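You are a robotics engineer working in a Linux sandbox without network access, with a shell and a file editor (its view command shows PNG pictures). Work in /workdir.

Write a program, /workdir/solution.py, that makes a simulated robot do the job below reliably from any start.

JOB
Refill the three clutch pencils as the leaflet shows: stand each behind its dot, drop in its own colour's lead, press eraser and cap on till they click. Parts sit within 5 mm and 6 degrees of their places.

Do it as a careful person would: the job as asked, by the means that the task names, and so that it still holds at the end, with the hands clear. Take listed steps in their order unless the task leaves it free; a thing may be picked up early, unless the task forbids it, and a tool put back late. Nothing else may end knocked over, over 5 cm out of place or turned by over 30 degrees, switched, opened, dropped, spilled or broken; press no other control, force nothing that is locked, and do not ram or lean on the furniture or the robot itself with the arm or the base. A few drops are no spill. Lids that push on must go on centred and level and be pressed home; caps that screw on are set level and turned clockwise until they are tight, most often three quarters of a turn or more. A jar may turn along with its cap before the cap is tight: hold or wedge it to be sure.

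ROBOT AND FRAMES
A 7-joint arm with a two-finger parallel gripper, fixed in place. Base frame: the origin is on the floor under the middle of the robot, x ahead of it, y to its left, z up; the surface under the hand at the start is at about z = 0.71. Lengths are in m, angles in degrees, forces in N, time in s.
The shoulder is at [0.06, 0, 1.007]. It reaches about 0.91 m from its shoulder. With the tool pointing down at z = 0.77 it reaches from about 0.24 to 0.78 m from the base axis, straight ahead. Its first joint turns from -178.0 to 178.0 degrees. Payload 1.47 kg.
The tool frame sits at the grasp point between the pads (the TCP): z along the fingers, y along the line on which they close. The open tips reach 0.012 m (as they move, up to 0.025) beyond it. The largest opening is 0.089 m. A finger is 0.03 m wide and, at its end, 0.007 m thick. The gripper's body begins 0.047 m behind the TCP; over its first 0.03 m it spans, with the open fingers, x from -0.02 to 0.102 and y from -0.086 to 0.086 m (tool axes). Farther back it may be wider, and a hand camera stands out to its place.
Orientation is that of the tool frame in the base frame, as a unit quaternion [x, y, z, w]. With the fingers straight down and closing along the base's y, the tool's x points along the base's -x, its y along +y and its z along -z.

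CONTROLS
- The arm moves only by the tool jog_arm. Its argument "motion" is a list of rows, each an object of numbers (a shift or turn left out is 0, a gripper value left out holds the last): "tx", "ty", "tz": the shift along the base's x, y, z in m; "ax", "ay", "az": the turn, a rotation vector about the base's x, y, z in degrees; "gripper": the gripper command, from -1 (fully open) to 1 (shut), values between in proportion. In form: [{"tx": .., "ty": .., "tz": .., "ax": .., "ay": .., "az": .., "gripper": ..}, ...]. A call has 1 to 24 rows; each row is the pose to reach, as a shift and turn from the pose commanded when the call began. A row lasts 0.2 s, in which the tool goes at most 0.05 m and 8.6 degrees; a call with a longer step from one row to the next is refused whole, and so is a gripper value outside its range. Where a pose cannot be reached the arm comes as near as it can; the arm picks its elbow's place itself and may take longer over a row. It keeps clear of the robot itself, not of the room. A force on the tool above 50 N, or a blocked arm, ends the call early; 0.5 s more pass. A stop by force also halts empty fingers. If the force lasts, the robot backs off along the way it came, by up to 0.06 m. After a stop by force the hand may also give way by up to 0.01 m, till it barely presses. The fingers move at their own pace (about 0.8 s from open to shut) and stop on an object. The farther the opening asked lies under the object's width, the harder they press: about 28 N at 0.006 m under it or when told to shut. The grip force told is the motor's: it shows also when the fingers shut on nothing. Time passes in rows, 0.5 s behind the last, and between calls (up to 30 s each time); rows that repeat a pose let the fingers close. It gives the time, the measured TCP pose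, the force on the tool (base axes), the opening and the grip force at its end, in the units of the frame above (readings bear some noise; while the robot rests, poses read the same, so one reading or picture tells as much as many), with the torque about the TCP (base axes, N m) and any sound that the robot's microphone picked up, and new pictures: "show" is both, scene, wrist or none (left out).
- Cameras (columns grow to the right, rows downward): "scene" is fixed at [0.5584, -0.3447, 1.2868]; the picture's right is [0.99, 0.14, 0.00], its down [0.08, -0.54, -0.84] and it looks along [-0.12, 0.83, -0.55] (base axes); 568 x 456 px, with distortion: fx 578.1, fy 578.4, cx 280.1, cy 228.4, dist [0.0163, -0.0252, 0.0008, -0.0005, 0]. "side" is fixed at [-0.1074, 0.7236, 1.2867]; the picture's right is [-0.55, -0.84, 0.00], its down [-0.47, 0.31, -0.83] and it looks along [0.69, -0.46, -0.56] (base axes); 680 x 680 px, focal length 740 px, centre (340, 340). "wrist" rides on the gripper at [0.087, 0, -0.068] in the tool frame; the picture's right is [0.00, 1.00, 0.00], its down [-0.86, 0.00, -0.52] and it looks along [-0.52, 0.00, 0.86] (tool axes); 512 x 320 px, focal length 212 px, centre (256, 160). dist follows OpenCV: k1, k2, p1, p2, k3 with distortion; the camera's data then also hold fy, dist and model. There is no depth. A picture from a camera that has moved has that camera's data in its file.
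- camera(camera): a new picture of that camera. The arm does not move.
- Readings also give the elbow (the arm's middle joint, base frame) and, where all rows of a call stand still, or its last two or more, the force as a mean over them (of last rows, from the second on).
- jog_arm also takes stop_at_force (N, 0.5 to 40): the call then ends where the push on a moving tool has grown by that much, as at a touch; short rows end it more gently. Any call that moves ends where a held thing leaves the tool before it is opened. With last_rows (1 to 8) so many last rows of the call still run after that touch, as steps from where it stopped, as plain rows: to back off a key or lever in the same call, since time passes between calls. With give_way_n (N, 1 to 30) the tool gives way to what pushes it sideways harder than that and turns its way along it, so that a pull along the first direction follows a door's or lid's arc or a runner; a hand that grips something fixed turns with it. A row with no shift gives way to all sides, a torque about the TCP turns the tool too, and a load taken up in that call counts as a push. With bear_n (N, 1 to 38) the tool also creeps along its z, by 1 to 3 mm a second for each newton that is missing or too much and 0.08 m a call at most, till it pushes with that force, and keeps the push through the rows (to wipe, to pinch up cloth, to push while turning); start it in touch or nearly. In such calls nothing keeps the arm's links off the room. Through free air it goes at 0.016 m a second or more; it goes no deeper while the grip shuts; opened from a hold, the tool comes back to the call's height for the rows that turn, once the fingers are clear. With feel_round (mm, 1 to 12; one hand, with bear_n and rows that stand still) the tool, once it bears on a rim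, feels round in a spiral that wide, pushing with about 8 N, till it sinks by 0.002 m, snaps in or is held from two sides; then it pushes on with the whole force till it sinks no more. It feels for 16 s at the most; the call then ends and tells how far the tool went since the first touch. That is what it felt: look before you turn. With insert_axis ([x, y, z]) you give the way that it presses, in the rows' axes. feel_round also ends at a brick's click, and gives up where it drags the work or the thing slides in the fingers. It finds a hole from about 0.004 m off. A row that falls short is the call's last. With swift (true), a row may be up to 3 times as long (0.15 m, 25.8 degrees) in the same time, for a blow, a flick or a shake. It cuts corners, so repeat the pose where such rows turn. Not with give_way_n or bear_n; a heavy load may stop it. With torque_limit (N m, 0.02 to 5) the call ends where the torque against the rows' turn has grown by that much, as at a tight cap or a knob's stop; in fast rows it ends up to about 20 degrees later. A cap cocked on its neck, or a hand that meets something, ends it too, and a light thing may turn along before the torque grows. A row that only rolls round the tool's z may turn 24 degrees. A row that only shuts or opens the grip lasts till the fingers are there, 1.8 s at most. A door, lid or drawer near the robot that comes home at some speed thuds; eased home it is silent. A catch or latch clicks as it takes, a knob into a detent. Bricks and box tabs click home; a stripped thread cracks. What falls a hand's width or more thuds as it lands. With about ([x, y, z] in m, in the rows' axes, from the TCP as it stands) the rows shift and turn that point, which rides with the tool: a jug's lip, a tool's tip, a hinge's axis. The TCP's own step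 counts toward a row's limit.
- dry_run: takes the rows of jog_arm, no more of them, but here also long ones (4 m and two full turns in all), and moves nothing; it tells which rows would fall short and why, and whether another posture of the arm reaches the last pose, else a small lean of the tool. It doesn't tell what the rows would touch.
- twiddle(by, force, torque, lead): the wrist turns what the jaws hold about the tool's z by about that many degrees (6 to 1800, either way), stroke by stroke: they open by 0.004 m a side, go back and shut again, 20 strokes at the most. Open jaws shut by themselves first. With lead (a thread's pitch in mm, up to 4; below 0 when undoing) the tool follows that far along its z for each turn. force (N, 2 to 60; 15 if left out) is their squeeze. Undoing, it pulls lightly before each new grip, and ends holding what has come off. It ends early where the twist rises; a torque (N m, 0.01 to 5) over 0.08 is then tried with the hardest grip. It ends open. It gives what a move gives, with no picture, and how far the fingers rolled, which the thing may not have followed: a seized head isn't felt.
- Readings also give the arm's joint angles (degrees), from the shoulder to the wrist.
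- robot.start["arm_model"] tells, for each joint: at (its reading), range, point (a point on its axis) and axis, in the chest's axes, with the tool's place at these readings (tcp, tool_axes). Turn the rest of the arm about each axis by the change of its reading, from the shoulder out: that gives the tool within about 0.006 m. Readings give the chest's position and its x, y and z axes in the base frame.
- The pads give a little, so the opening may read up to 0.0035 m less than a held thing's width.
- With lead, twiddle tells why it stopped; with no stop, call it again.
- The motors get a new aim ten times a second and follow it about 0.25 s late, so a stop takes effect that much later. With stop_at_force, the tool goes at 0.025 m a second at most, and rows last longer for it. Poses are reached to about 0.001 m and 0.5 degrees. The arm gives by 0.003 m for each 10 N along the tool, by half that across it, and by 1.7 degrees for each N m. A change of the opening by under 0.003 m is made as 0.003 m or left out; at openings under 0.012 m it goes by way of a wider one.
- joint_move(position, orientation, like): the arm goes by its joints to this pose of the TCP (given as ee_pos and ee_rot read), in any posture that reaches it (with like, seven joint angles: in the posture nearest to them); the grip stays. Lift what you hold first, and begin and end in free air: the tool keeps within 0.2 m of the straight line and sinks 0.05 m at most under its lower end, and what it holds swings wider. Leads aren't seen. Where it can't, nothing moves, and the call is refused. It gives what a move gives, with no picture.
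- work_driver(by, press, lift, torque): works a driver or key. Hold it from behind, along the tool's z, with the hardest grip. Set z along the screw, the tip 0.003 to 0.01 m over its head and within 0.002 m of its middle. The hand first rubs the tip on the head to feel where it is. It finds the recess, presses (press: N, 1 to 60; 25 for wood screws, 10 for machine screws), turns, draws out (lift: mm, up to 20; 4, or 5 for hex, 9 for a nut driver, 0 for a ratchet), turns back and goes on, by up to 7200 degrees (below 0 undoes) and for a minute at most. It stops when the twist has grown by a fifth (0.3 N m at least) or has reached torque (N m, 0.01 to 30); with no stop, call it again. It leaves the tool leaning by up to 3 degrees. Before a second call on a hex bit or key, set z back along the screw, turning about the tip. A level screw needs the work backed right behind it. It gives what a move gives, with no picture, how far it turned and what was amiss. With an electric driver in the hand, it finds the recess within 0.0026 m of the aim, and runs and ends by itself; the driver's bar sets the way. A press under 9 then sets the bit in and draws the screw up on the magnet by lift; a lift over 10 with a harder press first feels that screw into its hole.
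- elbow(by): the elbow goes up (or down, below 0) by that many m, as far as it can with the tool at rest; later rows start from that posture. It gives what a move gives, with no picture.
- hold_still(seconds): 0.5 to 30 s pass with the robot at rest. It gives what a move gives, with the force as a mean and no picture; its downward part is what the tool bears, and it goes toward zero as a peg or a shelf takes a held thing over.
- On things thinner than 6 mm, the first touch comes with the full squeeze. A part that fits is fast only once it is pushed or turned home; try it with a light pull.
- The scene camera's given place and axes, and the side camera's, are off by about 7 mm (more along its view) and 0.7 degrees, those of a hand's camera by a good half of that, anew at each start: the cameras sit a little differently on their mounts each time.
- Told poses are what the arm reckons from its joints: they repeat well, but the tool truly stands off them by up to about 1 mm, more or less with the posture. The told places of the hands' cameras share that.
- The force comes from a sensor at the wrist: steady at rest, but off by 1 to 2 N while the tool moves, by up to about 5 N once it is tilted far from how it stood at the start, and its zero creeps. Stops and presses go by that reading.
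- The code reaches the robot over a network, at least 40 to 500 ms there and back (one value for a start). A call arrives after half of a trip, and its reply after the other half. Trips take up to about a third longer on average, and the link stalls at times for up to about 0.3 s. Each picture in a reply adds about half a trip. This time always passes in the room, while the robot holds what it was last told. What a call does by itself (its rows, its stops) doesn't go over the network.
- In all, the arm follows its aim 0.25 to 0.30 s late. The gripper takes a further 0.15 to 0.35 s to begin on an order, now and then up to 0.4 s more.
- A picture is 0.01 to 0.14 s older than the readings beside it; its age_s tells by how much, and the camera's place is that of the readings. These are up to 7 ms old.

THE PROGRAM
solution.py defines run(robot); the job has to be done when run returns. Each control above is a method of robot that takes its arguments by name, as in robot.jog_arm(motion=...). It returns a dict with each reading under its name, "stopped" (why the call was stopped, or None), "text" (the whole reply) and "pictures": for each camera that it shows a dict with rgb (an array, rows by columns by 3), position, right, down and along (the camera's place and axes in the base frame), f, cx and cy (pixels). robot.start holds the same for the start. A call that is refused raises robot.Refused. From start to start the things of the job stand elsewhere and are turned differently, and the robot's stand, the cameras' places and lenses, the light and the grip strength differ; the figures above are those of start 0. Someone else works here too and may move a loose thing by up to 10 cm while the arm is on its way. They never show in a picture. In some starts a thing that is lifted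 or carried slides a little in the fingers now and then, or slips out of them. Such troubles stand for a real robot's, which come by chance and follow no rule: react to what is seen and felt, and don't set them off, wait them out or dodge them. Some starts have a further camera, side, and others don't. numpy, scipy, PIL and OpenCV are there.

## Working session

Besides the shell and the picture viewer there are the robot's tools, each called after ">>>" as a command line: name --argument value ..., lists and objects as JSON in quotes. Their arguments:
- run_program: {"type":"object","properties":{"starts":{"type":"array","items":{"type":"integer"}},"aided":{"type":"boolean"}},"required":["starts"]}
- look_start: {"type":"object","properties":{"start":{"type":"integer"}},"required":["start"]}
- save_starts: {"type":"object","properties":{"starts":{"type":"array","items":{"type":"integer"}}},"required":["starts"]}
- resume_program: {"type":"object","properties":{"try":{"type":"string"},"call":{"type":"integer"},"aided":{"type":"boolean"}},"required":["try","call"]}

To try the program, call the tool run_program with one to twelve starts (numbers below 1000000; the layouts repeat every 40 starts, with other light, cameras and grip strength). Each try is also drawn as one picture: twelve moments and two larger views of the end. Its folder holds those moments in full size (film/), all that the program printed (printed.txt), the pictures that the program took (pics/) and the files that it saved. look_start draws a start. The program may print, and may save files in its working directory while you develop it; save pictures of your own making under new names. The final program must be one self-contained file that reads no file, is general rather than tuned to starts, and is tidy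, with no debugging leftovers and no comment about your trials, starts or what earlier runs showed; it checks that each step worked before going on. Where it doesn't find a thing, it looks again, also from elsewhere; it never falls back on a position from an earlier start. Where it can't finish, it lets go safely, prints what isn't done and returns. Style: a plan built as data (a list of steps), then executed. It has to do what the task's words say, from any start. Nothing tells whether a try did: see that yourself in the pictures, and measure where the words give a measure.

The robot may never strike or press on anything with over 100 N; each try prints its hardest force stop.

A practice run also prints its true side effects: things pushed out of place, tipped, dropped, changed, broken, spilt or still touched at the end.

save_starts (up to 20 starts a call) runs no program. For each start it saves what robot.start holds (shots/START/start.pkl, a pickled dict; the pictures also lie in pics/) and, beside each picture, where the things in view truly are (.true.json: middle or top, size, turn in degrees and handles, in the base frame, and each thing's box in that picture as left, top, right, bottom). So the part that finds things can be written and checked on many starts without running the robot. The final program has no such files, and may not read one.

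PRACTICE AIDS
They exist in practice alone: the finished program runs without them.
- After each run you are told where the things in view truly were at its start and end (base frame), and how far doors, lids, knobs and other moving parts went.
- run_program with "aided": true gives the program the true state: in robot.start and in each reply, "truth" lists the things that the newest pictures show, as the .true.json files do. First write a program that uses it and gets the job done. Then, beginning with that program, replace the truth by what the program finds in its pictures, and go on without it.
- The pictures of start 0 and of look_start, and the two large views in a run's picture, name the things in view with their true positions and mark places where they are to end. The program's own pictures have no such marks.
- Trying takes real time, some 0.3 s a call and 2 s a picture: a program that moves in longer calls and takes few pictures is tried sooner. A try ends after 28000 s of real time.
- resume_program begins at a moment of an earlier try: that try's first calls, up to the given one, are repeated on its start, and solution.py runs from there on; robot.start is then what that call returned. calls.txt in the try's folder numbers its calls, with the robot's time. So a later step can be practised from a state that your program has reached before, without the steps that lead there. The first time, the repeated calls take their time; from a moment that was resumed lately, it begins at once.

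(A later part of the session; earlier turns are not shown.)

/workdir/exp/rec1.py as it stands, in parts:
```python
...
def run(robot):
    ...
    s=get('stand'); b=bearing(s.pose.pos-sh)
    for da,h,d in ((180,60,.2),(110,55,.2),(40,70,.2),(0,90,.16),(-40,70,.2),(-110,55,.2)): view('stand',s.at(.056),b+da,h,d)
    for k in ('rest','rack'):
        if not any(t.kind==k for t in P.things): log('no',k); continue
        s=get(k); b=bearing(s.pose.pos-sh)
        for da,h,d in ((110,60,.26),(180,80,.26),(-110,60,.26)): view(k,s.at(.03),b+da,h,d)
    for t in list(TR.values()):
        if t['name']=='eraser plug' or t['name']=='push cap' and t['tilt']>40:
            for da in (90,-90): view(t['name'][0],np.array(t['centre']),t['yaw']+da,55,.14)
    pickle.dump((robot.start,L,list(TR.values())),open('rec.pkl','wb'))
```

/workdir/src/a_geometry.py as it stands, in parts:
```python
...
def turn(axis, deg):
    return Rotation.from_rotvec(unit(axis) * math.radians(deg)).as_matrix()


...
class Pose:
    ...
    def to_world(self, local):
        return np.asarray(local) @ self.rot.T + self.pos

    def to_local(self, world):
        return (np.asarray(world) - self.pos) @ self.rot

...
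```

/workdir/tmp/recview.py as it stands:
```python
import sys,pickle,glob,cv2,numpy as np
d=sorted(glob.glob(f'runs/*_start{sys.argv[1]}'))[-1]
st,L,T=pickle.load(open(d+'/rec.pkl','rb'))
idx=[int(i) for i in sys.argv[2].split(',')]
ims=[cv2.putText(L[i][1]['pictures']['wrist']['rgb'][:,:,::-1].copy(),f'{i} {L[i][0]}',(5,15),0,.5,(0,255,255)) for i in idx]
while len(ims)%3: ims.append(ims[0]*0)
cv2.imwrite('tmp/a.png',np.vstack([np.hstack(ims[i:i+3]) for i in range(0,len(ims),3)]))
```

View /workdir/tmp/a.png

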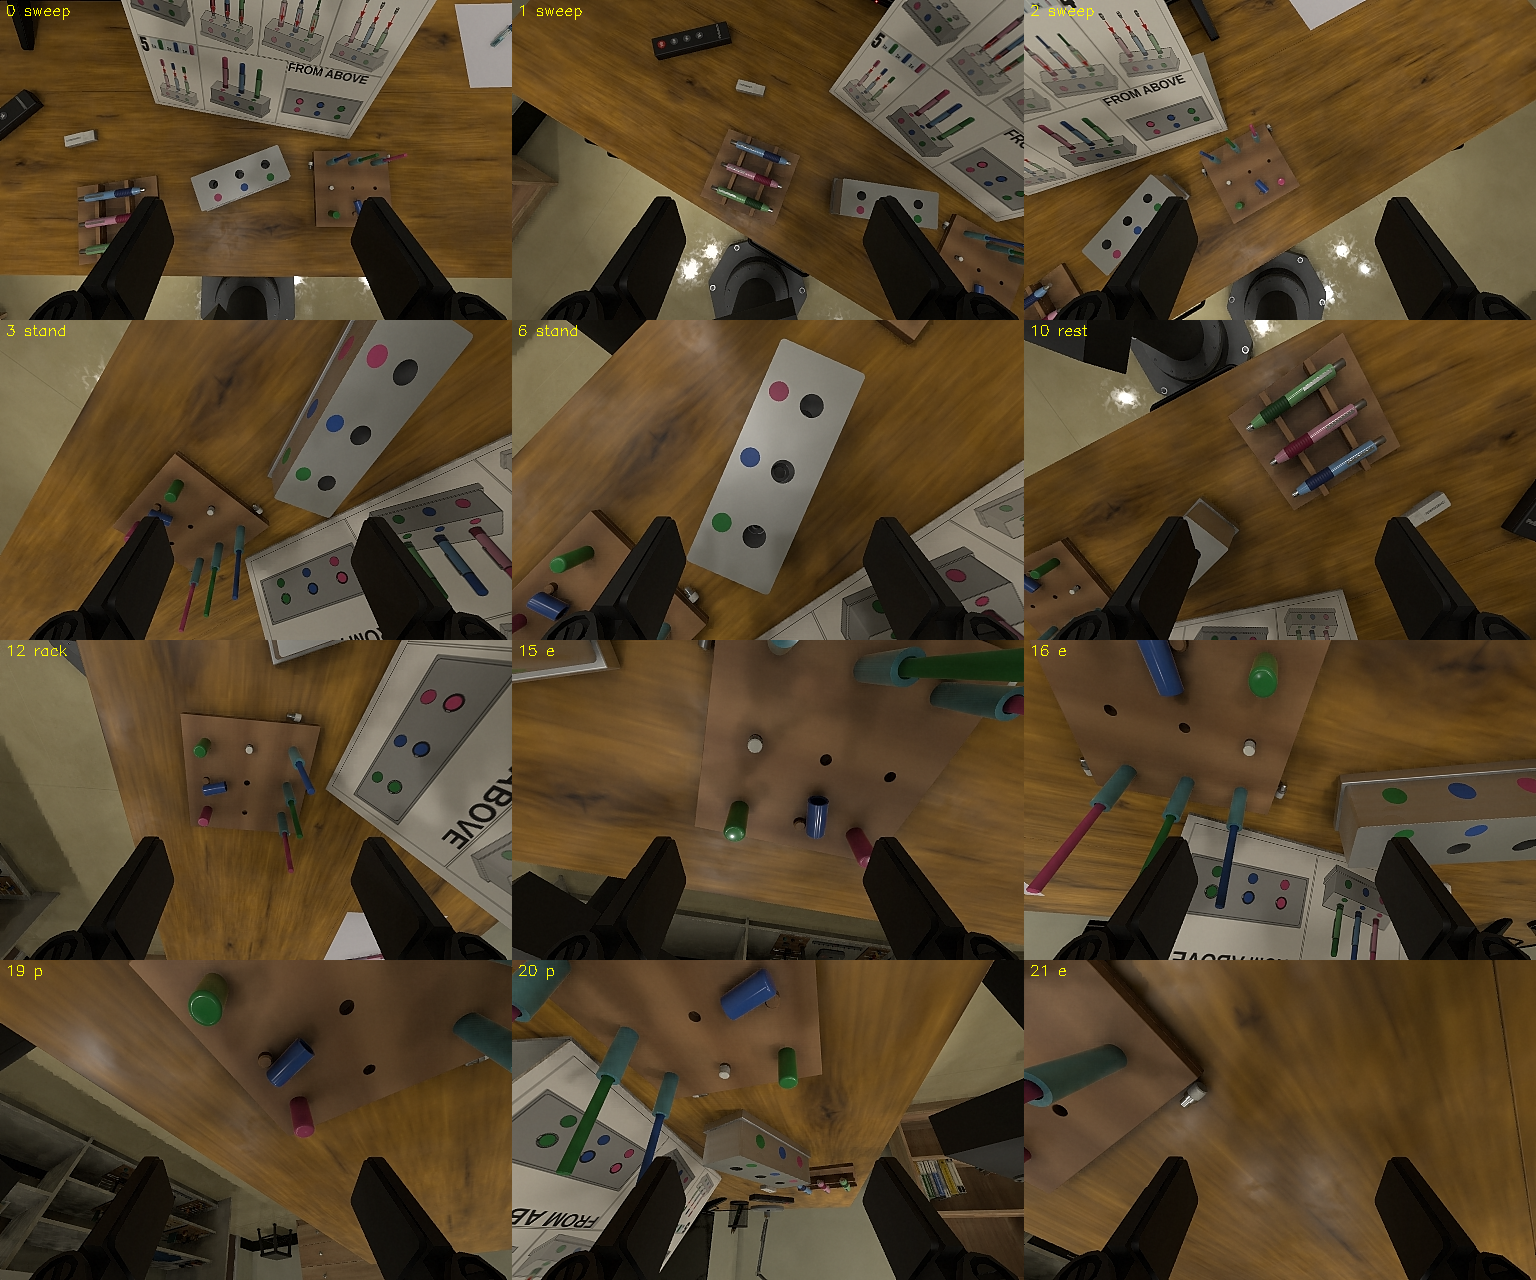

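```bash
cd /workdir
sed -i "s/view(t\['name'\]\[0\],np.array(t\['centre'\]),t\['yaw'\]+da,55,.14)/view(t['name'][0],np.array(t['centre']),t['yaw']+da,70 if t['name'][0]=='e' else 50,.14)/" exp/rec1.py; cp exp/rec1.py solution.py
```

```text
(no output)
```

>>> run_program --starts '[40,42,44,46,47,49,51,52,53,55,59,73]' --aided true

```text
start 40: the program ran to its end; ended at 144 s after 86 calls; force stops 0; side effects: none; picture: runs/018_start40/film.png
truly, at the start (base frame, m): pencil stand middle [0.458, 0.353, 0.738], turned -62.0 degrees; clutch pencil middle [0.324, 0.514, 0.738], turned 129.0 degrees; colour lead middle [0.72, 0.212, 0.769], turned -42.0 degrees; clutch pencil middle [0.362, 0.544, 0.738], turned 129.0 degrees; colour lead middle [0.653, 0.272, 0.769], turned -42.0 degrees; clutch pencil middle [0.287, 0.484, 0.738], turned 129.0 degrees; colour lead middle [0.686, 0.242, 0.769], turned -42.0 degrees; eraser plug middle [0.653, 0.311, 0.714], turned 43.0 degrees; push cap middle [0.653, 0.137, 0.735], turned -42.0 degrees; eraser plug middle [0.653, 0.204, 0.723], turned -42.0 degrees; push cap middle [0.619, 0.15, 0.728], turned -143.0 degrees; eraser plug middle [0.611, 0.352, 0.714], turned -18.0 degrees; push cap middle [0.571, 0.203, 0.728], turned -147.0 degrees; refill rack middle [0.653, 0.204, 0.735], turned -42.0 degrees
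truly, at the end (base frame, m): pencil stand middle [0.458, 0.353, 0.738], turned -62.0 degrees; clutch pencil middle [0.324, 0.514, 0.738], turned 129.0 degrees; colour lead middle [0.72, 0.212, 0.769], turned -42.0 degrees; clutch pencil middle [0.362, 0.544, 0.738], turned 129.0 degrees; colour lead middle [0.653, 0.272, 0.769], turned -42.0 degrees; clutch pencil middle [0.287, 0.484, 0.738], turned 129.0 degrees; colour lead middle [0.686, 0.242, 0.769], turned -42.0 degrees; eraser plug middle [0.653, 0.311, 0.714], turned 43.0 degrees; push cap middle [0.653, 0.137, 0.735], turned -42.0 degrees; eraser plug middle [0.653, 0.204, 0.723], turned -42.0 degrees; push cap middle [0.619, 0.15, 0.728], turned -143.0 degrees; eraser plug middle [0.611, 0.352, 0.714], turned -18.0 degrees; push cap middle [0.571, 0.203, 0.728], turned -147.0 degrees; refill rack middle [0.653, 0.204, 0.735], turned -42.0 degrees; pencil leaflet middle [0.621, 0.573, 0.843], turned -54.0 degrees; top grey drawer middle [0.411, 0.468, 0.549], slid to 0.0 (shut 0.0, open 0.4)
truly, parts that move: top grey drawer slides from 0 (shut) to 400 (open) mm: 0 at the start, 0 to 0 on the way, 0 at the end

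start 42: the program ran to its end; ended at 145 s after 78 calls; force stops 0; side effects: none; picture: runs/018_start42/film.png
truly, at the start (base frame, m): pencil stand middle [0.522, 0.452, 0.738], turned 16.0 degrees; clutch pencil middle [0.32, 0.542, 0.738], turned 117.0 degrees; colour lead middle [0.731, 0.269, 0.769], turned -45.0 degrees; clutch pencil middle [0.362, 0.564, 0.738], turned 117.0 degrees; colour lead middle [0.667, 0.332, 0.769], turned -45.0 degrees; clutch pencil middle [0.277, 0.52, 0.738], turned 117.0 degrees; colour lead middle [0.699, 0.3, 0.769], turned -45.0 degrees; eraser plug middle [0.644, 0.363, 0.714], turned -82.0 degrees; push cap middle [0.682, 0.198, 0.728], turned -133.0 degrees; eraser plug middle [0.489, 0.276, 0.714], turned 15.0 degrees; push cap middle [0.628, 0.229, 0.735], turned -45.0 degrees; eraser plug middle [0.736, 0.221, 0.714], turned -46.0 degrees; push cap middle [0.596, 0.261, 0.735], turned -45.0 degrees
truly, at the end (base frame, m): pencil stand middle [0.522, 0.452, 0.738], turned 16.0 degrees; clutch pencil middle [0.32, 0.542, 0.738], turned 117.0 degrees; colour lead middle [0.731, 0.269, 0.769], turned -45.0 degrees; clutch pencil middle [0.362, 0.564, 0.738], turned 117.0 degrees; colour lead middle [0.667, 0.332, 0.769], turned -45.0 degrees; clutch pencil middle [0.277, 0.52, 0.738], turned 117.0 degrees; colour lead middle [0.699, 0.3, 0.769], turned -45.0 degrees; eraser plug middle [0.644, 0.363, 0.714], turned -82.0 degrees; push cap middle [0.682, 0.198, 0.728], turned -133.0 degrees; eraser plug middle [0.489, 0.276, 0.714], turned 15.0 degrees; push cap middle [0.628, 0.229, 0.735], turned -45.0 degrees; eraser plug middle [0.736, 0.221, 0.714], turned -46.0 degrees; push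 cap middle [0.596, 0.261, 0.735], turned -45.0 degrees; refill rack middle [0.663, 0.265, 0.735], turned -45.0 degrees; notebook middle [0.717, 0.207, 0.402], turned -45.0 degrees; notebook middle [0.715, 0.206, 0.389], turned -44.0 degrees
truly, parts that move: top grey drawer slides from 0 (shut) to 400 (open) mm: 0 at the start, 0 to 0 on the way, 0 at the end; remote volume down button slides from 0 (shut) to 2 (open) mm: -0 at the start, -0 to -0 on the way, -0 at the end

start 44: the program ran to its end; ended at 159 s after 73 calls; force stops 0; side effects: none; picture: runs/018_start44/film.png
truly, at the start (base frame, m): pencil stand middle [0.376, 0.282, 0.738], turned 167.0 degrees; clutch pencil middle [0.164, 0.478, 0.738], turned 161.0 degrees; colour lead middle [0.619, 0.159, 0.769], turned -45.0 degrees; clutch pencil middle [0.18, 0.523, 0.738], turned 161.0 degrees; colour lead middle [0.555, 0.223, 0.769], turned -45.0 degrees; clutch pencil middle [0.149, 0.433, 0.738], turned 161.0 degrees; colour lead middle [0.587, 0.191, 0.769], turned -45.0 degrees; eraser plug middle [0.681, 0.161, 0.714], turned -37.0 degrees; push cap middle [0.548, 0.089, 0.735], turned -45.0 degrees; eraser plug middle [0.551, 0.156, 0.723], turned -45.0 degrees; push cap middle [0.516, 0.12, 0.735], turned -45.0 degrees; eraser plug middle [0.613, 0.215, 0.714], turned -140.0 degrees; push cap middle [0.47, 0.147, 0.728], turned 152.0 degrees; refill rack middle [0.551, 0.156, 0.735], turned -45.0 degrees
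truly, at the end (base frame, m): pencil stand middle [0.376, 0.282, 0.738], turned 167.0 degrees; clutch pencil middle [0.164, 0.478, 0.738], turned 161.0 degrees; colour lead middle [0.619, 0.159, 0.769], turned -45.0 degrees; clutch pencil middle [0.18, 0.523, 0.738], turned 161.0 degrees; colour lead middle [0.555, 0.223, 0.769], turned -45.0 degrees; clutch pencil middle [0.149, 0.433, 0.738], turned 161.0 degrees; colour lead middle [0.587, 0.191, 0.769], turned -45.0 degrees; eraser plug middle [0.681, 0.161, 0.714], turned -37.0 degrees; push cap middle [0.548, 0.089, 0.735], turned -45.0 degrees; eraser plug middle [0.551, 0.156, 0.723], turned -45.0 degrees; push cap middle [0.516, 0.12, 0.735], turned -45.0 degrees; eraser plug middle [0.613, 0.215, 0.714], turned -140.0 degrees; push cap middle [0.47, 0.147, 0.728], turned 152.0 degrees; refill rack middle [0.551, 0.156, 0.735], turned -45.0 degrees; pencil leaflet middle [0.558, 0.482, 0.843], turned -38.0 degrees; top grey drawer middle [0.34, 0.397, 0.549], slid to 0.0 (shut 0.0, open 0.4)
truly, parts that move: top grey drawer slides from 0 (shut) to 400 (open) mm: 0 at the start, 0 to 0 on the way, 0 at the end; remote volume up button slides from 0 (shut) to 2 (open) mm: -0 at the start, -0 to -0 on the way, -0 at the end; remote volume down button slides from 0 (shut) to 2 (open) mm: -0 at the start, -0 to -0 on the way, -0 at the end

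start 46: the program ran to its end; ended at 142 s after 78 calls; force stops 0; side effects: none; picture: runs/018_start46/film.png
truly, at the start (base frame, m): pencil stand middle [0.538, 0.361, 0.738], turned -68.0 degrees; clutch pencil middle [0.332, 0.537, 0.738], turned 134.0 degrees; colour lead middle [0.759, 0.247, 0.769], turned -45.0 degrees; clutch pencil middle [0.366, 0.57, 0.738], turned 134.0 degrees; colour lead middle [0.696, 0.311, 0.769], turned -45.0 degrees; clutch pencil middle [0.297, 0.503, 0.738], turned 134.0 degrees; colour lead middle [0.727, 0.279, 0.769], turned -45.0 degrees; eraser plug middle [0.835, 0.257, 0.714], turned 81.0 degrees; push cap middle [0.688, 0.177, 0.735], turned -45.0 degrees; eraser plug middle [0.728, 0.147, 0.714], turned 37.0 degrees; push cap middle [0.676, 0.204, 0.728], turned -170.0 degrees; eraser plug middle [0.661, 0.139, 0.714], turned 172.0 degrees; push cap middle [0.625, 0.24, 0.735], turned -45.0 degrees; pencil rest middle [0.33, 0.539, 0.723], turned -46.0 degrees
truly, at the end (base frame, m): pencil stand middle [0.538, 0.361, 0.738], turned -68.0 degrees; clutch pencil middle [0.332, 0.537, 0.738], turned 134.0 degrees; colour lead middle [0.759, 0.247, 0.769], turned -45.0 degrees; clutch pencil middle [0.366, 0.57, 0.738], turned 134.0 degrees; colour lead middle [0.696, 0.311, 0.769], turned -45.0 degrees; clutch pencil middle [0.297, 0.503, 0.738], turned 134.0 degrees; colour lead middle [0.727, 0.279, 0.769], turned -45.0 degrees; eraser plug middle [0.835, 0.257, 0.714], turned 81.0 degrees; push cap middle [0.688, 0.177, 0.735], turned -45.0 degrees; eraser plug middle [0.728, 0.147, 0.714], turned 37.0 degrees; push cap middle [0.676, 0.204, 0.728], turned -170.0 degrees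; eraser plug middle [0.661, 0.139, 0.714], turned 172.0 degrees; push cap middle [0.625, 0.24, 0.735], turned -45.0 degrees; refill rack middle [0.692, 0.244, 0.735], turned -45.0 degrees; notebook middle [0.752, 0.171, 0.402], turned -45.0 degrees; notebook middle [0.751, 0.171, 0.389], turned -44.0 degrees
truly, parts that move: top grey drawer slides from 0 (shut) to 400 (open) mm: 0 at the start, 0 to 0 on the way, 0 at the end; remote volume down button slides from 0 (shut) to 2 (open) mm: -0 at the start, -0 to -0 on the way, -0 at the end

start 47: the program ran to its end; ended at 139 s after 65 calls; force stops 0; side effects: none; picture: runs/018_start47/film.png
truly, at the start (base frame, m): pencil stand middle [0.41, 0.334, 0.738], turned 106.0 degrees; clutch pencil middle [0.208, 0.484, 0.738], turned 135.0 degrees; colour lead middle [0.654, 0.195, 0.769], turned -45.0 degrees; clutch pencil middle [0.242, 0.518, 0.738], turned 135.0 degrees; colour lead middle [0.59, 0.258, 0.769], turned -45.0 degrees; clutch pencil middle [0.174, 0.45, 0.738], turned 135.0 degrees; colour lead middle [0.622, 0.227, 0.769], turned -45.0 degrees; eraser plug middle [0.462, 0.199, 0.714], turned 145.0 degrees; push cap middle [0.583, 0.124, 0.735], turned -45.0 degrees; eraser plug middle [0.631, 0.265, 0.714], turned 26.0 degrees; push cap middle [0.551, 0.156, 0.735], turned -45.0 degrees; eraser plug middle [0.567, 0.082, 0.714], turned 174.0 degrees; push cap middle [0.52, 0.188, 0.735], turned -45.0 degrees; pencil rest middle [0.206, 0.487, 0.723], turned -45.0 degrees; eraser middle [0.261, 0.658, 0.716], turned -30.0 degrees
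truly, at the end (base frame, m): pencil stand middle [0.41, 0.334, 0.738], turned 106.0 degrees; clutch pencil middle [0.208, 0.484, 0.738], turned 135.0 degrees; colour lead middle [0.654, 0.195, 0.769], turned -45.0 degrees; clutch pencil middle [0.242, 0.518, 0.738], turned 135.0 degrees; colour lead middle [0.59, 0.258, 0.769], turned -45.0 degrees; clutch pencil middle [0.174, 0.45, 0.738], turned 135.0 degrees; colour lead middle [0.622, 0.227, 0.769], turned -45.0 degrees; eraser plug middle [0.462, 0.199, 0.714], turned 145.0 degrees; push cap middle [0.583, 0.124, 0.735], turned -45.0 degrees; eraser plug middle [0.631, 0.265, 0.714], turned 26.0 degrees; push cap middle [0.551, 0.156, 0.735], turned -45.0 degrees; eraser plug middle [0.567, 0.082, 0.714], turned 174.0 degrees; push cap middle [0.52, 0.188, 0.735], turned -45.0 degrees; refill rack middle [0.587, 0.191, 0.735], turned -45.0 degrees; notebook middle [0.646, 0.136, 0.402], turned -45.0 degrees; notebook middle [0.645, 0.136, 0.389], turned -44.0 degrees
truly, parts that move: top grey drawer slides from 0 (shut) to 400 (open) mm: 0 at the start, 0 to 0 on the way, 0 at the end; remote volume up button slides from 0 (shut) to 2 (open) mm: -0 at the start, -0 to -0 on the way, -0 at the end

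start 49: the program ran to its end; ended at 182 s after 78 calls; force stops 0; side effects: none; picture: runs/018_start49/film.png
truly, at the start (base frame, m): pencil stand middle [0.536, 0.411, 0.738], turned 106.0 degrees; clutch pencil middle [0.343, 0.51, 0.738], turned 150.0 degrees; colour lead middle [0.725, 0.265, 0.769], turned -45.0 degrees; clutch pencil middle [0.367, 0.552, 0.738], turned 150.0 degrees; colour lead middle [0.661, 0.329, 0.769], turned -45.0 degrees; clutch pencil middle [0.319, 0.469, 0.738], turned 150.0 degrees; colour lead middle [0.693, 0.297, 0.769], turned -45.0 degrees; eraser plug middle [0.756, 0.246, 0.714], turned -31.0 degrees; push cap middle [0.654, 0.195, 0.735], turned -45.0 degrees; eraser plug middle [0.713, 0.2, 0.714], turned -120.0 degrees; push cap middle [0.622, 0.227, 0.735], turned -45.0 degrees; eraser plug middle [0.567, 0.211, 0.714], turned -160.0 degrees; push cap middle [0.573, 0.261, 0.728], turned 133.0 degrees; pencil rest middle [0.341, 0.512, 0.723], turned -30.0 degrees
truly, at the end (base frame, m): pencil stand middle [0.536, 0.411, 0.738], turned 106.0 degrees; clutch pencil middle [0.343, 0.51, 0.738], turned 150.0 degrees; colour lead middle [0.725, 0.265, 0.769], turned -45.0 degrees; clutch pencil middle [0.367, 0.552, 0.738], turned 150.0 degrees; colour lead middle [0.661, 0.329, 0.769], turned -45.0 degrees; clutch pencil middle [0.319, 0.469, 0.738], turned 150.0 degrees; colour lead middle [0.693, 0.297, 0.769], turned -45.0 degrees; eraser plug middle [0.756, 0.246, 0.714], turned -31.0 degrees; push cap middle [0.654, 0.195, 0.735], turned -45.0 degrees; eraser plug middle [0.713, 0.2, 0.714], turned -120.0 degrees; push cap middle [0.622, 0.227, 0.735], turned -45.0 degrees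; eraser plug middle [0.567, 0.211, 0.714], turned -160.0 degrees; push cap middle [0.573, 0.261, 0.728], turned 133.0 degrees; refill rack middle [0.658, 0.262, 0.735], turned -45.0 degrees; pencil leaflet middle [0.659, 0.594, 0.843], turned -51.0 degrees; pencil rest middle [0.341, 0.512, 0.723], turned -30.0 degrees
truly, parts that move: top grey drawer slides from 0 (shut) to 400 (open) mm: 0 at the start, 0 to 0 on the way, 0 at the end

start 51: the program ran to its end; ended at 148 s after 72 calls; force stops 0; side effects: none; picture: runs/018_start51/film.png
truly, at the start (base frame, m): pencil stand middle [0.422, 0.247, 0.738], turned -60.0 degrees; clutch pencil middle [0.238, 0.444, 0.738], turned 134.0 degrees; colour lead middle [0.686, 0.107, 0.769], turned -46.0 degrees; clutch pencil middle [0.272, 0.478, 0.738], turned 134.0 degrees; colour lead middle [0.623, 0.171, 0.769], turned -46.0 degrees; clutch pencil middle [0.203, 0.411, 0.738], turned 134.0 degrees; colour lead middle [0.654, 0.139, 0.769], turned -46.0 degrees; eraser plug middle [0.559, 0.203, 0.714], turned -77.0 degrees; push cap middle [0.615, 0.037, 0.735], turned -46.0 degrees; eraser plug middle [0.469, 0.124, 0.714], turned 111.0 degrees; push cap middle [0.583, 0.069, 0.735], turned -46.0 degrees; eraser plug middle [0.51, 0.141, 0.714], turned 119.0 degrees; push cap middle [0.552, 0.101, 0.735], turned -46.0 degrees; refill rack middle [0.619, 0.104, 0.735], turned -46.0 degrees; pencil leaflet middle [0.66, 0.409, 0.843], turned -43.0 degrees; pencil rest middle [0.236, 0.447, 0.723], turned -46.0 degrees
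truly, at the end (base frame, m): pencil stand middle [0.422, 0.247, 0.738], turned -60.0 degrees; clutch pencil middle [0.238, 0.444, 0.738], turned 134.0 degrees; colour lead middle [0.686, 0.107, 0.769], turned -46.0 degrees; clutch pencil middle [0.272, 0.478, 0.738], turned 134.0 degrees; colour lead middle [0.623, 0.171, 0.769], turned -46.0 degrees; clutch pencil middle [0.203, 0.411, 0.738], turned 134.0 degrees; colour lead middle [0.654, 0.139, 0.769], turned -46.0 degrees; eraser plug middle [0.559, 0.203, 0.714], turned -77.0 degrees; push cap middle [0.615, 0.037, 0.735], turned -46.0 degrees; eraser plug middle [0.469, 0.124, 0.714], turned 111.0 degrees; push cap middle [0.583, 0.069, 0.735], turned -46.0 degrees; eraser plug middle [0.51, 0.141, 0.714], turned 119.0 degrees; push cap middle [0.552, 0.101, 0.735], turned -46.0 degrees; refill rack middle [0.619, 0.104, 0.735], turned -46.0 degrees; pencil leaflet middle [0.66, 0.409, 0.843], turned -43.0 degrees; top grey drawer middle [0.375, 0.361, 0.549], slid to 0.0 (shut 0.0, open 0.4)
truly, parts that move: top grey drawer slides from 0 (shut) to 400 (open) mm: 0 at the start, 0 to 0 on the way, 0 at the end; remote volume down button slides from 0 (shut) to 2 (open) mm: -0 at the start, -0 to -0 on the way, -0 at the end

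start 52: the program ran to its end; ended at 152 s after 73 calls; force stops 0; side effects: none; picture: runs/018_start52/film.png
truly, at the start (base frame, m): pencil stand middle [0.331, 0.397, 0.738], turned -35.0 degrees; clutch pencil middle [0.143, 0.519, 0.738], turned 146.0 degrees; colour lead middle [0.548, 0.23, 0.769], turned -45.0 degrees; clutch pencil middle [0.17, 0.559, 0.738], turned 146.0 degrees; colour lead middle [0.484, 0.294, 0.769], turned -45.0 degrees; clutch pencil middle [0.116, 0.479, 0.738], turned 146.0 degrees; colour lead middle [0.516, 0.262, 0.769], turned -45.0 degrees; push cap middle [0.477, 0.159, 0.735], turned -45.0 degrees; eraser plug middle [0.411, 0.271, 0.714], turned 57.0 degrees; push cap middle [0.457, 0.176, 0.728], turned -48.0 degrees; eraser plug middle [0.52, 0.075, 0.714], turned -88.0 degrees; push cap middle [0.414, 0.223, 0.735], turned -45.0 degrees; refill rack middle [0.481, 0.226, 0.735], turned -45.0 degrees
truly, at the end (base frame, m): pencil stand middle [0.331, 0.397, 0.738], turned -35.0 degrees; clutch pencil middle [0.143, 0.519, 0.738], turned 146.0 degrees; colour lead middle [0.548, 0.23, 0.769], turned -45.0 degrees; clutch pencil middle [0.17, 0.559, 0.738], turned 146.0 degrees; colour lead middle [0.484, 0.294, 0.769], turned -45.0 degrees; clutch pencil middle [0.116, 0.479, 0.738], turned 146.0 degrees; colour lead middle [0.516, 0.262, 0.769], turned -45.0 degrees; push cap middle [0.477, 0.159, 0.735], turned -45.0 degrees; eraser plug middle [0.411, 0.271, 0.714], turned 57.0 degrees; push cap middle [0.457, 0.176, 0.728], turned -48.0 degrees; eraser plug middle [0.495, 0.128, 0.714], turned 154.0 degrees; push cap middle [0.414, 0.223, 0.735], turned -45.0 degrees; refill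 rack middle [0.481, 0.226, 0.735], turned -45.0 degrees; book middle [0.754, -0.058, 0.487], turned -45.0 degrees; notebook middle [0.54, 0.171, 0.402], turned -45.0 degrees
truly, parts that move: top grey drawer slides from 0 (shut) to 400 (open) mm: 0 at the start, 0 to 0 on the way, 0 at the end; remote volume down button slides from 0 (shut) to 2 (open) mm: -0 at the start, -0 to -0 on the way, -0 at the end; remote volume up button slides from 0 (shut) to 2 (open) mm: -0 at the start, -0 to -0 on the way, -0 at the end

start 53: the program ran to its end; ended at 161 s after 77 calls; force stops 0; side effects: none; picture: runs/018_start53/film.png
truly, at the start (base frame, m): pencil stand middle [0.384, 0.432, 0.738], turned -38.0 degrees; clutch pencil middle [0.201, 0.537, 0.738], turned 134.0 degrees; colour lead middle [0.583, 0.265, 0.769], turned -45.0 degrees; clutch pencil middle [0.236, 0.57, 0.738], turned 134.0 degrees; colour lead middle [0.52, 0.329, 0.769], turned -45.0 degrees; clutch pencil middle [0.166, 0.504, 0.738], turned 134.0 degrees; colour lead middle [0.551, 0.297, 0.769], turned -45.0 degrees; eraser plug middle [0.535, 0.135, 0.714], turned -64.0 degrees; push cap middle [0.513, 0.195, 0.735], turned -45.0 degrees; eraser plug middle [0.376, 0.295, 0.714], turned 138.0 degrees; push cap middle [0.481, 0.226, 0.735], turned -45.0 degrees; eraser plug middle [0.507, 0.152, 0.714], turned -64.0 degrees; push cap middle [0.451, 0.274, 0.728], turned -48.0 degrees; refill rack middle [0.516, 0.262, 0.735], turned -45.0 degrees
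truly, at the end (base frame, m): pencil stand middle [0.384, 0.432, 0.738], turned -38.0 degrees; clutch pencil middle [0.201, 0.537, 0.738], turned 134.0 degrees; colour lead middle [0.583, 0.265, 0.769], turned -45.0 degrees; clutch pencil middle [0.236, 0.57, 0.738], turned 134.0 degrees; colour lead middle [0.52, 0.329, 0.769], turned -45.0 degrees; clutch pencil middle [0.166, 0.504, 0.738], turned 134.0 degrees; colour lead middle [0.551, 0.297, 0.769], turned -45.0 degrees; eraser plug middle [0.535, 0.135, 0.714], turned -64.0 degrees; push cap middle [0.513, 0.195, 0.735], turned -45.0 degrees; eraser plug middle [0.376, 0.295, 0.714], turned 138.0 degrees; push cap middle [0.481, 0.226, 0.735], turned -45.0 degrees; eraser plug middle [0.507, 0.152, 0.714], turned -64.0 degrees; push cap middle [0.451, 0.274, 0.728], turned -48.0 degrees; refill rack middle [0.516, 0.262, 0.735], turned -45.0 degrees; top grey drawer middle [0.305, 0.503, 0.549], slid to 0.0 (shut 0.0, open 0.4); pencil rest middle [0.199, 0.539, 0.723], turned -46.0 degrees
truly, parts that move: top grey drawer slides from 0 (shut) to 400 (open) mm: 0 at the start, 0 to 0 on the way, 0 at the end; remote volume down button slides from 0 (shut) to 2 (open) mm: -0 at the start, -0 to -0 on the way, -0 at the end

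start 55: the program ran to its end; ended at 140 s after 78 calls; force stops 0; side effects: none; picture: runs/018_start55/film.png
truly, at the start (base frame, m): pencil stand middle [0.516, 0.439, 0.738], turned 35.0 degrees; clutch pencil middle [0.326, 0.548, 0.738], turned 119.0 degrees; colour lead middle [0.76, 0.23, 0.769], turned -45.0 degrees; clutch pencil middle [0.368, 0.572, 0.738], turned 119.0 degrees; colour lead middle [0.696, 0.294, 0.769], turned -45.0 degrees; clutch pencil middle [0.284, 0.525, 0.738], turned 119.0 degrees; colour lead middle [0.728, 0.262, 0.769], turned -45.0 degrees; push cap middle [0.689, 0.159, 0.735], turned -45.0 degrees; eraser plug middle [0.62, 0.385, 0.714], turned -74.0 degrees; push cap middle [0.654, 0.168, 0.728], turned -135.0 degrees; eraser plug middle [0.768, 0.15, 0.714], turned -136.0 degrees; push cap middle [0.626, 0.223, 0.735], turned -45.0 degrees; pencil rest middle [0.324, 0.551, 0.723], turned -61.0 degrees; eraser middle [0.367, 0.693, 0.716], turned -30.0 degrees
truly, at the end (base frame, m): pencil stand middle [0.516, 0.439, 0.738], turned 35.0 degrees; clutch pencil middle [0.326, 0.548, 0.738], turned 119.0 degrees; colour lead middle [0.76, 0.23, 0.769], turned -45.0 degrees; clutch pencil middle [0.368, 0.572, 0.738], turned 119.0 degrees; colour lead middle [0.696, 0.294, 0.769], turned -45.0 degrees; clutch pencil middle [0.284, 0.525, 0.738], turned 119.0 degrees; colour lead middle [0.728, 0.262, 0.769], turned -45.0 degrees; push cap middle [0.689, 0.159, 0.735], turned -45.0 degrees; eraser plug middle [0.62, 0.385, 0.714], turned -74.0 degrees; push cap middle [0.654, 0.168, 0.728], turned -135.0 degrees; eraser plug middle [0.768, 0.15, 0.714], turned -136.0 degrees; push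 cap middle [0.626, 0.223, 0.735], turned -45.0 degrees; refill rack middle [0.693, 0.227, 0.735], turned -45.0 degrees; book middle [0.864, 0.044, 0.487], turned -45.0 degrees; book middle [0.89, 0.019, 0.487], turned -45.0 degrees; book middle [0.915, -0.007, 0.487], turned -45.0 degrees
truly, parts that move: top grey drawer slides from 0 (shut) to 400 (open) mm: 0 at the start, 0 to 0 on the way, 0 at the end; remote volume down button slides from 0 (shut) to 2 (open) mm: -0 at the start, -0 to -0 on the way, -0 at the end; remote volume up button slides from 0 (shut) to 2 (open) mm: -0 at the start, -0 to -0 on the way, -0 at the end

start 59: the program ran to its end; ended at 150 s after 74 calls; force stops 0; side effects: none; picture: runs/018_start59/film.png
truly, at the start (base frame, m): pencil stand middle [0.425, 0.392, 0.738], turned 1.0 degrees; clutch pencil middle [0.188, 0.517, 0.738], turned 142.0 degrees; colour lead middle [0.619, 0.23, 0.769], turned -45.0 degrees; clutch pencil middle [0.217, 0.555, 0.738], turned 142.0 degrees; colour lead middle [0.555, 0.294, 0.769], turned -45.0 degrees; clutch pencil middle [0.158, 0.479, 0.738], turned 142.0 degrees; colour lead middle [0.587, 0.262, 0.769], turned -45.0 degrees; eraser plug middle [0.51, 0.156, 0.714], turned -138.0 degrees; push cap middle [0.548, 0.176, 0.728], turned -46.0 degrees; eraser plug middle [0.647, 0.243, 0.714], turned 49.0 degrees; push cap middle [0.516, 0.191, 0.735], turned -45.0 degrees; eraser plug middle [0.568, 0.124, 0.714], turned -76.0 degrees; push cap middle [0.484, 0.223, 0.735], turned -45.0 degrees; refill rack middle [0.551, 0.226, 0.735], turned -45.0 degrees
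truly, at the end (base frame, m): pencil stand middle [0.425, 0.392, 0.738], turned 1.0 degrees; clutch pencil middle [0.188, 0.517, 0.738], turned 142.0 degrees; colour lead middle [0.619, 0.23, 0.769], turned -45.0 degrees; clutch pencil middle [0.217, 0.555, 0.738], turned 142.0 degrees; colour lead middle [0.555, 0.294, 0.769], turned -45.0 degrees; clutch pencil middle [0.158, 0.479, 0.738], turned 142.0 degrees; colour lead middle [0.587, 0.262, 0.769], turned -45.0 degrees; eraser plug middle [0.51, 0.156, 0.714], turned -138.0 degrees; push cap middle [0.548, 0.176, 0.728], turned -46.0 degrees; eraser plug middle [0.647, 0.243, 0.714], turned 49.0 degrees; push cap middle [0.516, 0.191, 0.735], turned -45.0 degrees; eraser plug middle [0.568, 0.124, 0.714], turned -76.0 degrees; push cap middle [0.484, 0.223, 0.735], turned -45.0 degrees; refill rack middle [0.551, 0.226, 0.735], turned -45.0 degrees; notebook middle [0.611, 0.171, 0.402], turned -45.0 degrees; notebook middle [0.609, 0.171, 0.376], turned -46.0 degrees
truly, parts that move: top grey drawer slides from 0 (shut) to 400 (open) mm: 0 at the start, 0 to 0 on the way, 0 at the end; remote volume down button slides from 0 (shut) to 2 (open) mm: -0 at the start, -0 to -0 on the way, -0 at the end

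start 73: the program ran to its end; ended at 116 s after 69 calls; force stops 0; side effects: none; picture: runs/018_start73/film.png
truly, at the start (base frame, m): pencil stand middle [0.481, 0.453, 0.738], turned -135.0 degrees; clutch pencil middle [0.354, 0.559, 0.738], turned 119.0 degrees; colour lead middle [0.689, 0.301, 0.769], turned -45.0 degrees; clutch pencil middle [0.396, 0.582, 0.738], turned 119.0 degrees; colour lead middle [0.626, 0.364, 0.769], turned -45.0 degrees; clutch pencil middle [0.311, 0.536, 0.738], turned 119.0 degrees; colour lead middle [0.657, 0.333, 0.769], turned -45.0 degrees; eraser plug middle [0.7, 0.341, 0.714], turned 162.0 degrees; push cap middle [0.619, 0.23, 0.735], turned -45.0 degrees; eraser plug middle [0.732, 0.302, 0.718], turned -24.0 degrees; push cap middle [0.587, 0.262, 0.735], turned -45.0 degrees; eraser plug middle [0.653, 0.207, 0.714], turned -168.0 degrees; push cap middle [0.555, 0.294, 0.735], turned -45.0 degrees; pencil rest middle [0.352, 0.562, 0.723], turned -61.0 degrees
truly, at the end (base frame, m): pencil stand middle [0.481, 0.453, 0.738], turned -135.0 degrees; clutch pencil middle [0.354, 0.559, 0.738], turned 119.0 degrees; colour lead middle [0.689, 0.301, 0.769], turned -45.0 degrees; clutch pencil middle [0.396, 0.582, 0.738], turned 119.0 degrees; colour lead middle [0.626, 0.364, 0.769], turned -45.0 degrees; clutch pencil middle [0.311, 0.536, 0.738], turned 119.0 degrees; colour lead middle [0.657, 0.333, 0.769], turned -45.0 degrees; eraser plug middle [0.7, 0.341, 0.714], turned 162.0 degrees; push cap middle [0.619, 0.23, 0.735], turned -45.0 degrees; eraser plug middle [0.732, 0.302, 0.718], turned -24.0 degrees; push cap middle [0.587, 0.262, 0.735], turned -45.0 degrees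; eraser plug middle [0.653, 0.207, 0.714], turned -168.0 degrees; push cap middle [0.555, 0.294, 0.735], turned -45.0 degrees; refill rack middle [0.622, 0.297, 0.735], turned -45.0 degrees; pencil leaflet middle [0.658, 0.599, 0.843], turned -53.0 degrees
truly, parts that move: top grey drawer slides from 0 (shut) to 400 (open) mm: 0 at the start, 0 to 0 on the way, 0 at the end
```

```bash
cd /workdir
cat > tmp/recs.py <<'E'
import sys,pickle,glob; sys.path.insert(0,'/workdir/src')
from f_planner import *
np.set_printoptions(suppress=True,precision=2,linewidth=200)
def recs(only=None):
    for d in sorted(glob.glob('/workdir/runs/01[78]_start*')):
        s=int(d.split('start')[1])
        if only and s not in only: continue
        yield (s,*pickle.load(open(d+'/rec.pkl','rb')))
def tr(T,name): return [t for t in T if t['name']==name]
E
cat > tmp/t.py <<'E'
from recs import *
for s,st,L,T in recs():
    t=tr(T,'pencil stand')[0]; P=Pose(np.array([*t['centre'][:2],.766]),turn(UP,t['yaw']))
    out=[]
    for tag,r in L:
        if tag not in('stand','sweep'): continue
        w=r['pictures']['wrist']; C=Pose(w['position'],np.column_stack([w['right'],w['down'],w['along']]))
        X=C.to_local(P.to_world([[x,y,0] for x in (-.025,.025) for y in (-.01,.0,.01)])); uv=(X[:,:2]/X[:,2:]*211.7+[255.5,159.5]).round().astype(int).clip(0,[511,319])
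        out.append(np.median(w['rgb'][uv[:,1],uv[:,0]],0))
    out=np.array(out); m=np.median(out,0)
    im=L[0][1]['pictures']['wrist']['rgb']; fl=im[290:310,60:100].astype(float)
    print(s,m,m/m[1],out[:,1].astype(int),'table',np.median(im[60:200,20:120].reshape(-1,3),0)/m, 'noise %.1f'%np.std(np.diff(im[270:290,370:400].astype(float),axis=0)))
E
cd tmp; python3 t.py
```

```text
41 [113.  110.5 100.5] [1.02 1.   0.91] [123  55 117 103  97 110 136 139 108] table [0.83 0.59 0.23] noise 4.6
43 [134.  132.5 121. ] [1.01 1.   0.91] [146 131 162 132 120 137 144 123 124] table [0.74 0.52 0.21] noise 2.6
40 [125. 120. 107.] [1.04 1.   0.89] [135 115 117  94 110 129 142 141 120] table [0.76 0.53 0.21] noise 6.2
42 [116.  117.5 107.5] [0.99 1.   0.91] [117 118 106 117 119 129 126 105 107] table [0.87 0.62 0.25] noise 2.3
44 [118. 109. 101.] [1.08 1.   0.93] [123 117  19  88  86 118 109 135  98] table [0.7  0.5  0.19] noise 16.0
46 [101.  101.5  93.5] [1.   1.   0.92] [104 101  82  89 108 121 101 103  88] table [0.88 0.62 0.24] noise 1.7
47 [118.  121.  110.5] [0.98 1.   0.91] [121 121 134 112  98 141 149 119 111] table [0.81 0.57 0.24] noise 13.4
49 [101.   98.5  90.5] [1.03 1.   0.92] [ 98 105  77  92 112 125  96  99  83] table [0.81 0.57 0.22] noise 1.5
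51 [128.5 127.5 122.5] [1.01 1.   0.96] [137 127  94 110 118 160 175 165 115] table [0.78 0.56 0.23] noise 2.4
52 [114.5 111.5 102. ] [1.03 1.   0.91] [131 109 111  96  98 133 133 133  99] table [0.81 0.57 0.24] noise 1.5
53 [119.  118.5 112.5] [1.   1.   0.95] [124 116 115 101 118 139 124 158 116] table [0.82 0.59 0.26] noise 1.4
55 [104.5 104.   96.5] [1.   1.   0.93] [110 104  88  96 110 117 133 101  95] table [0.95 0.67 0.27] noise 4.0
59 [132.5 132.  118. ] [1.   1.   0.89] [143 130 120 121 118 135 144 148 132] table [0.73 0.52 0.21] noise 2.1
73 [93. 90. 81.] [1.03 1.   0.9 ] [ 99 102  84  83 100  91  90  78  80] table [1.   0.71 0.28] noise 6.6
```

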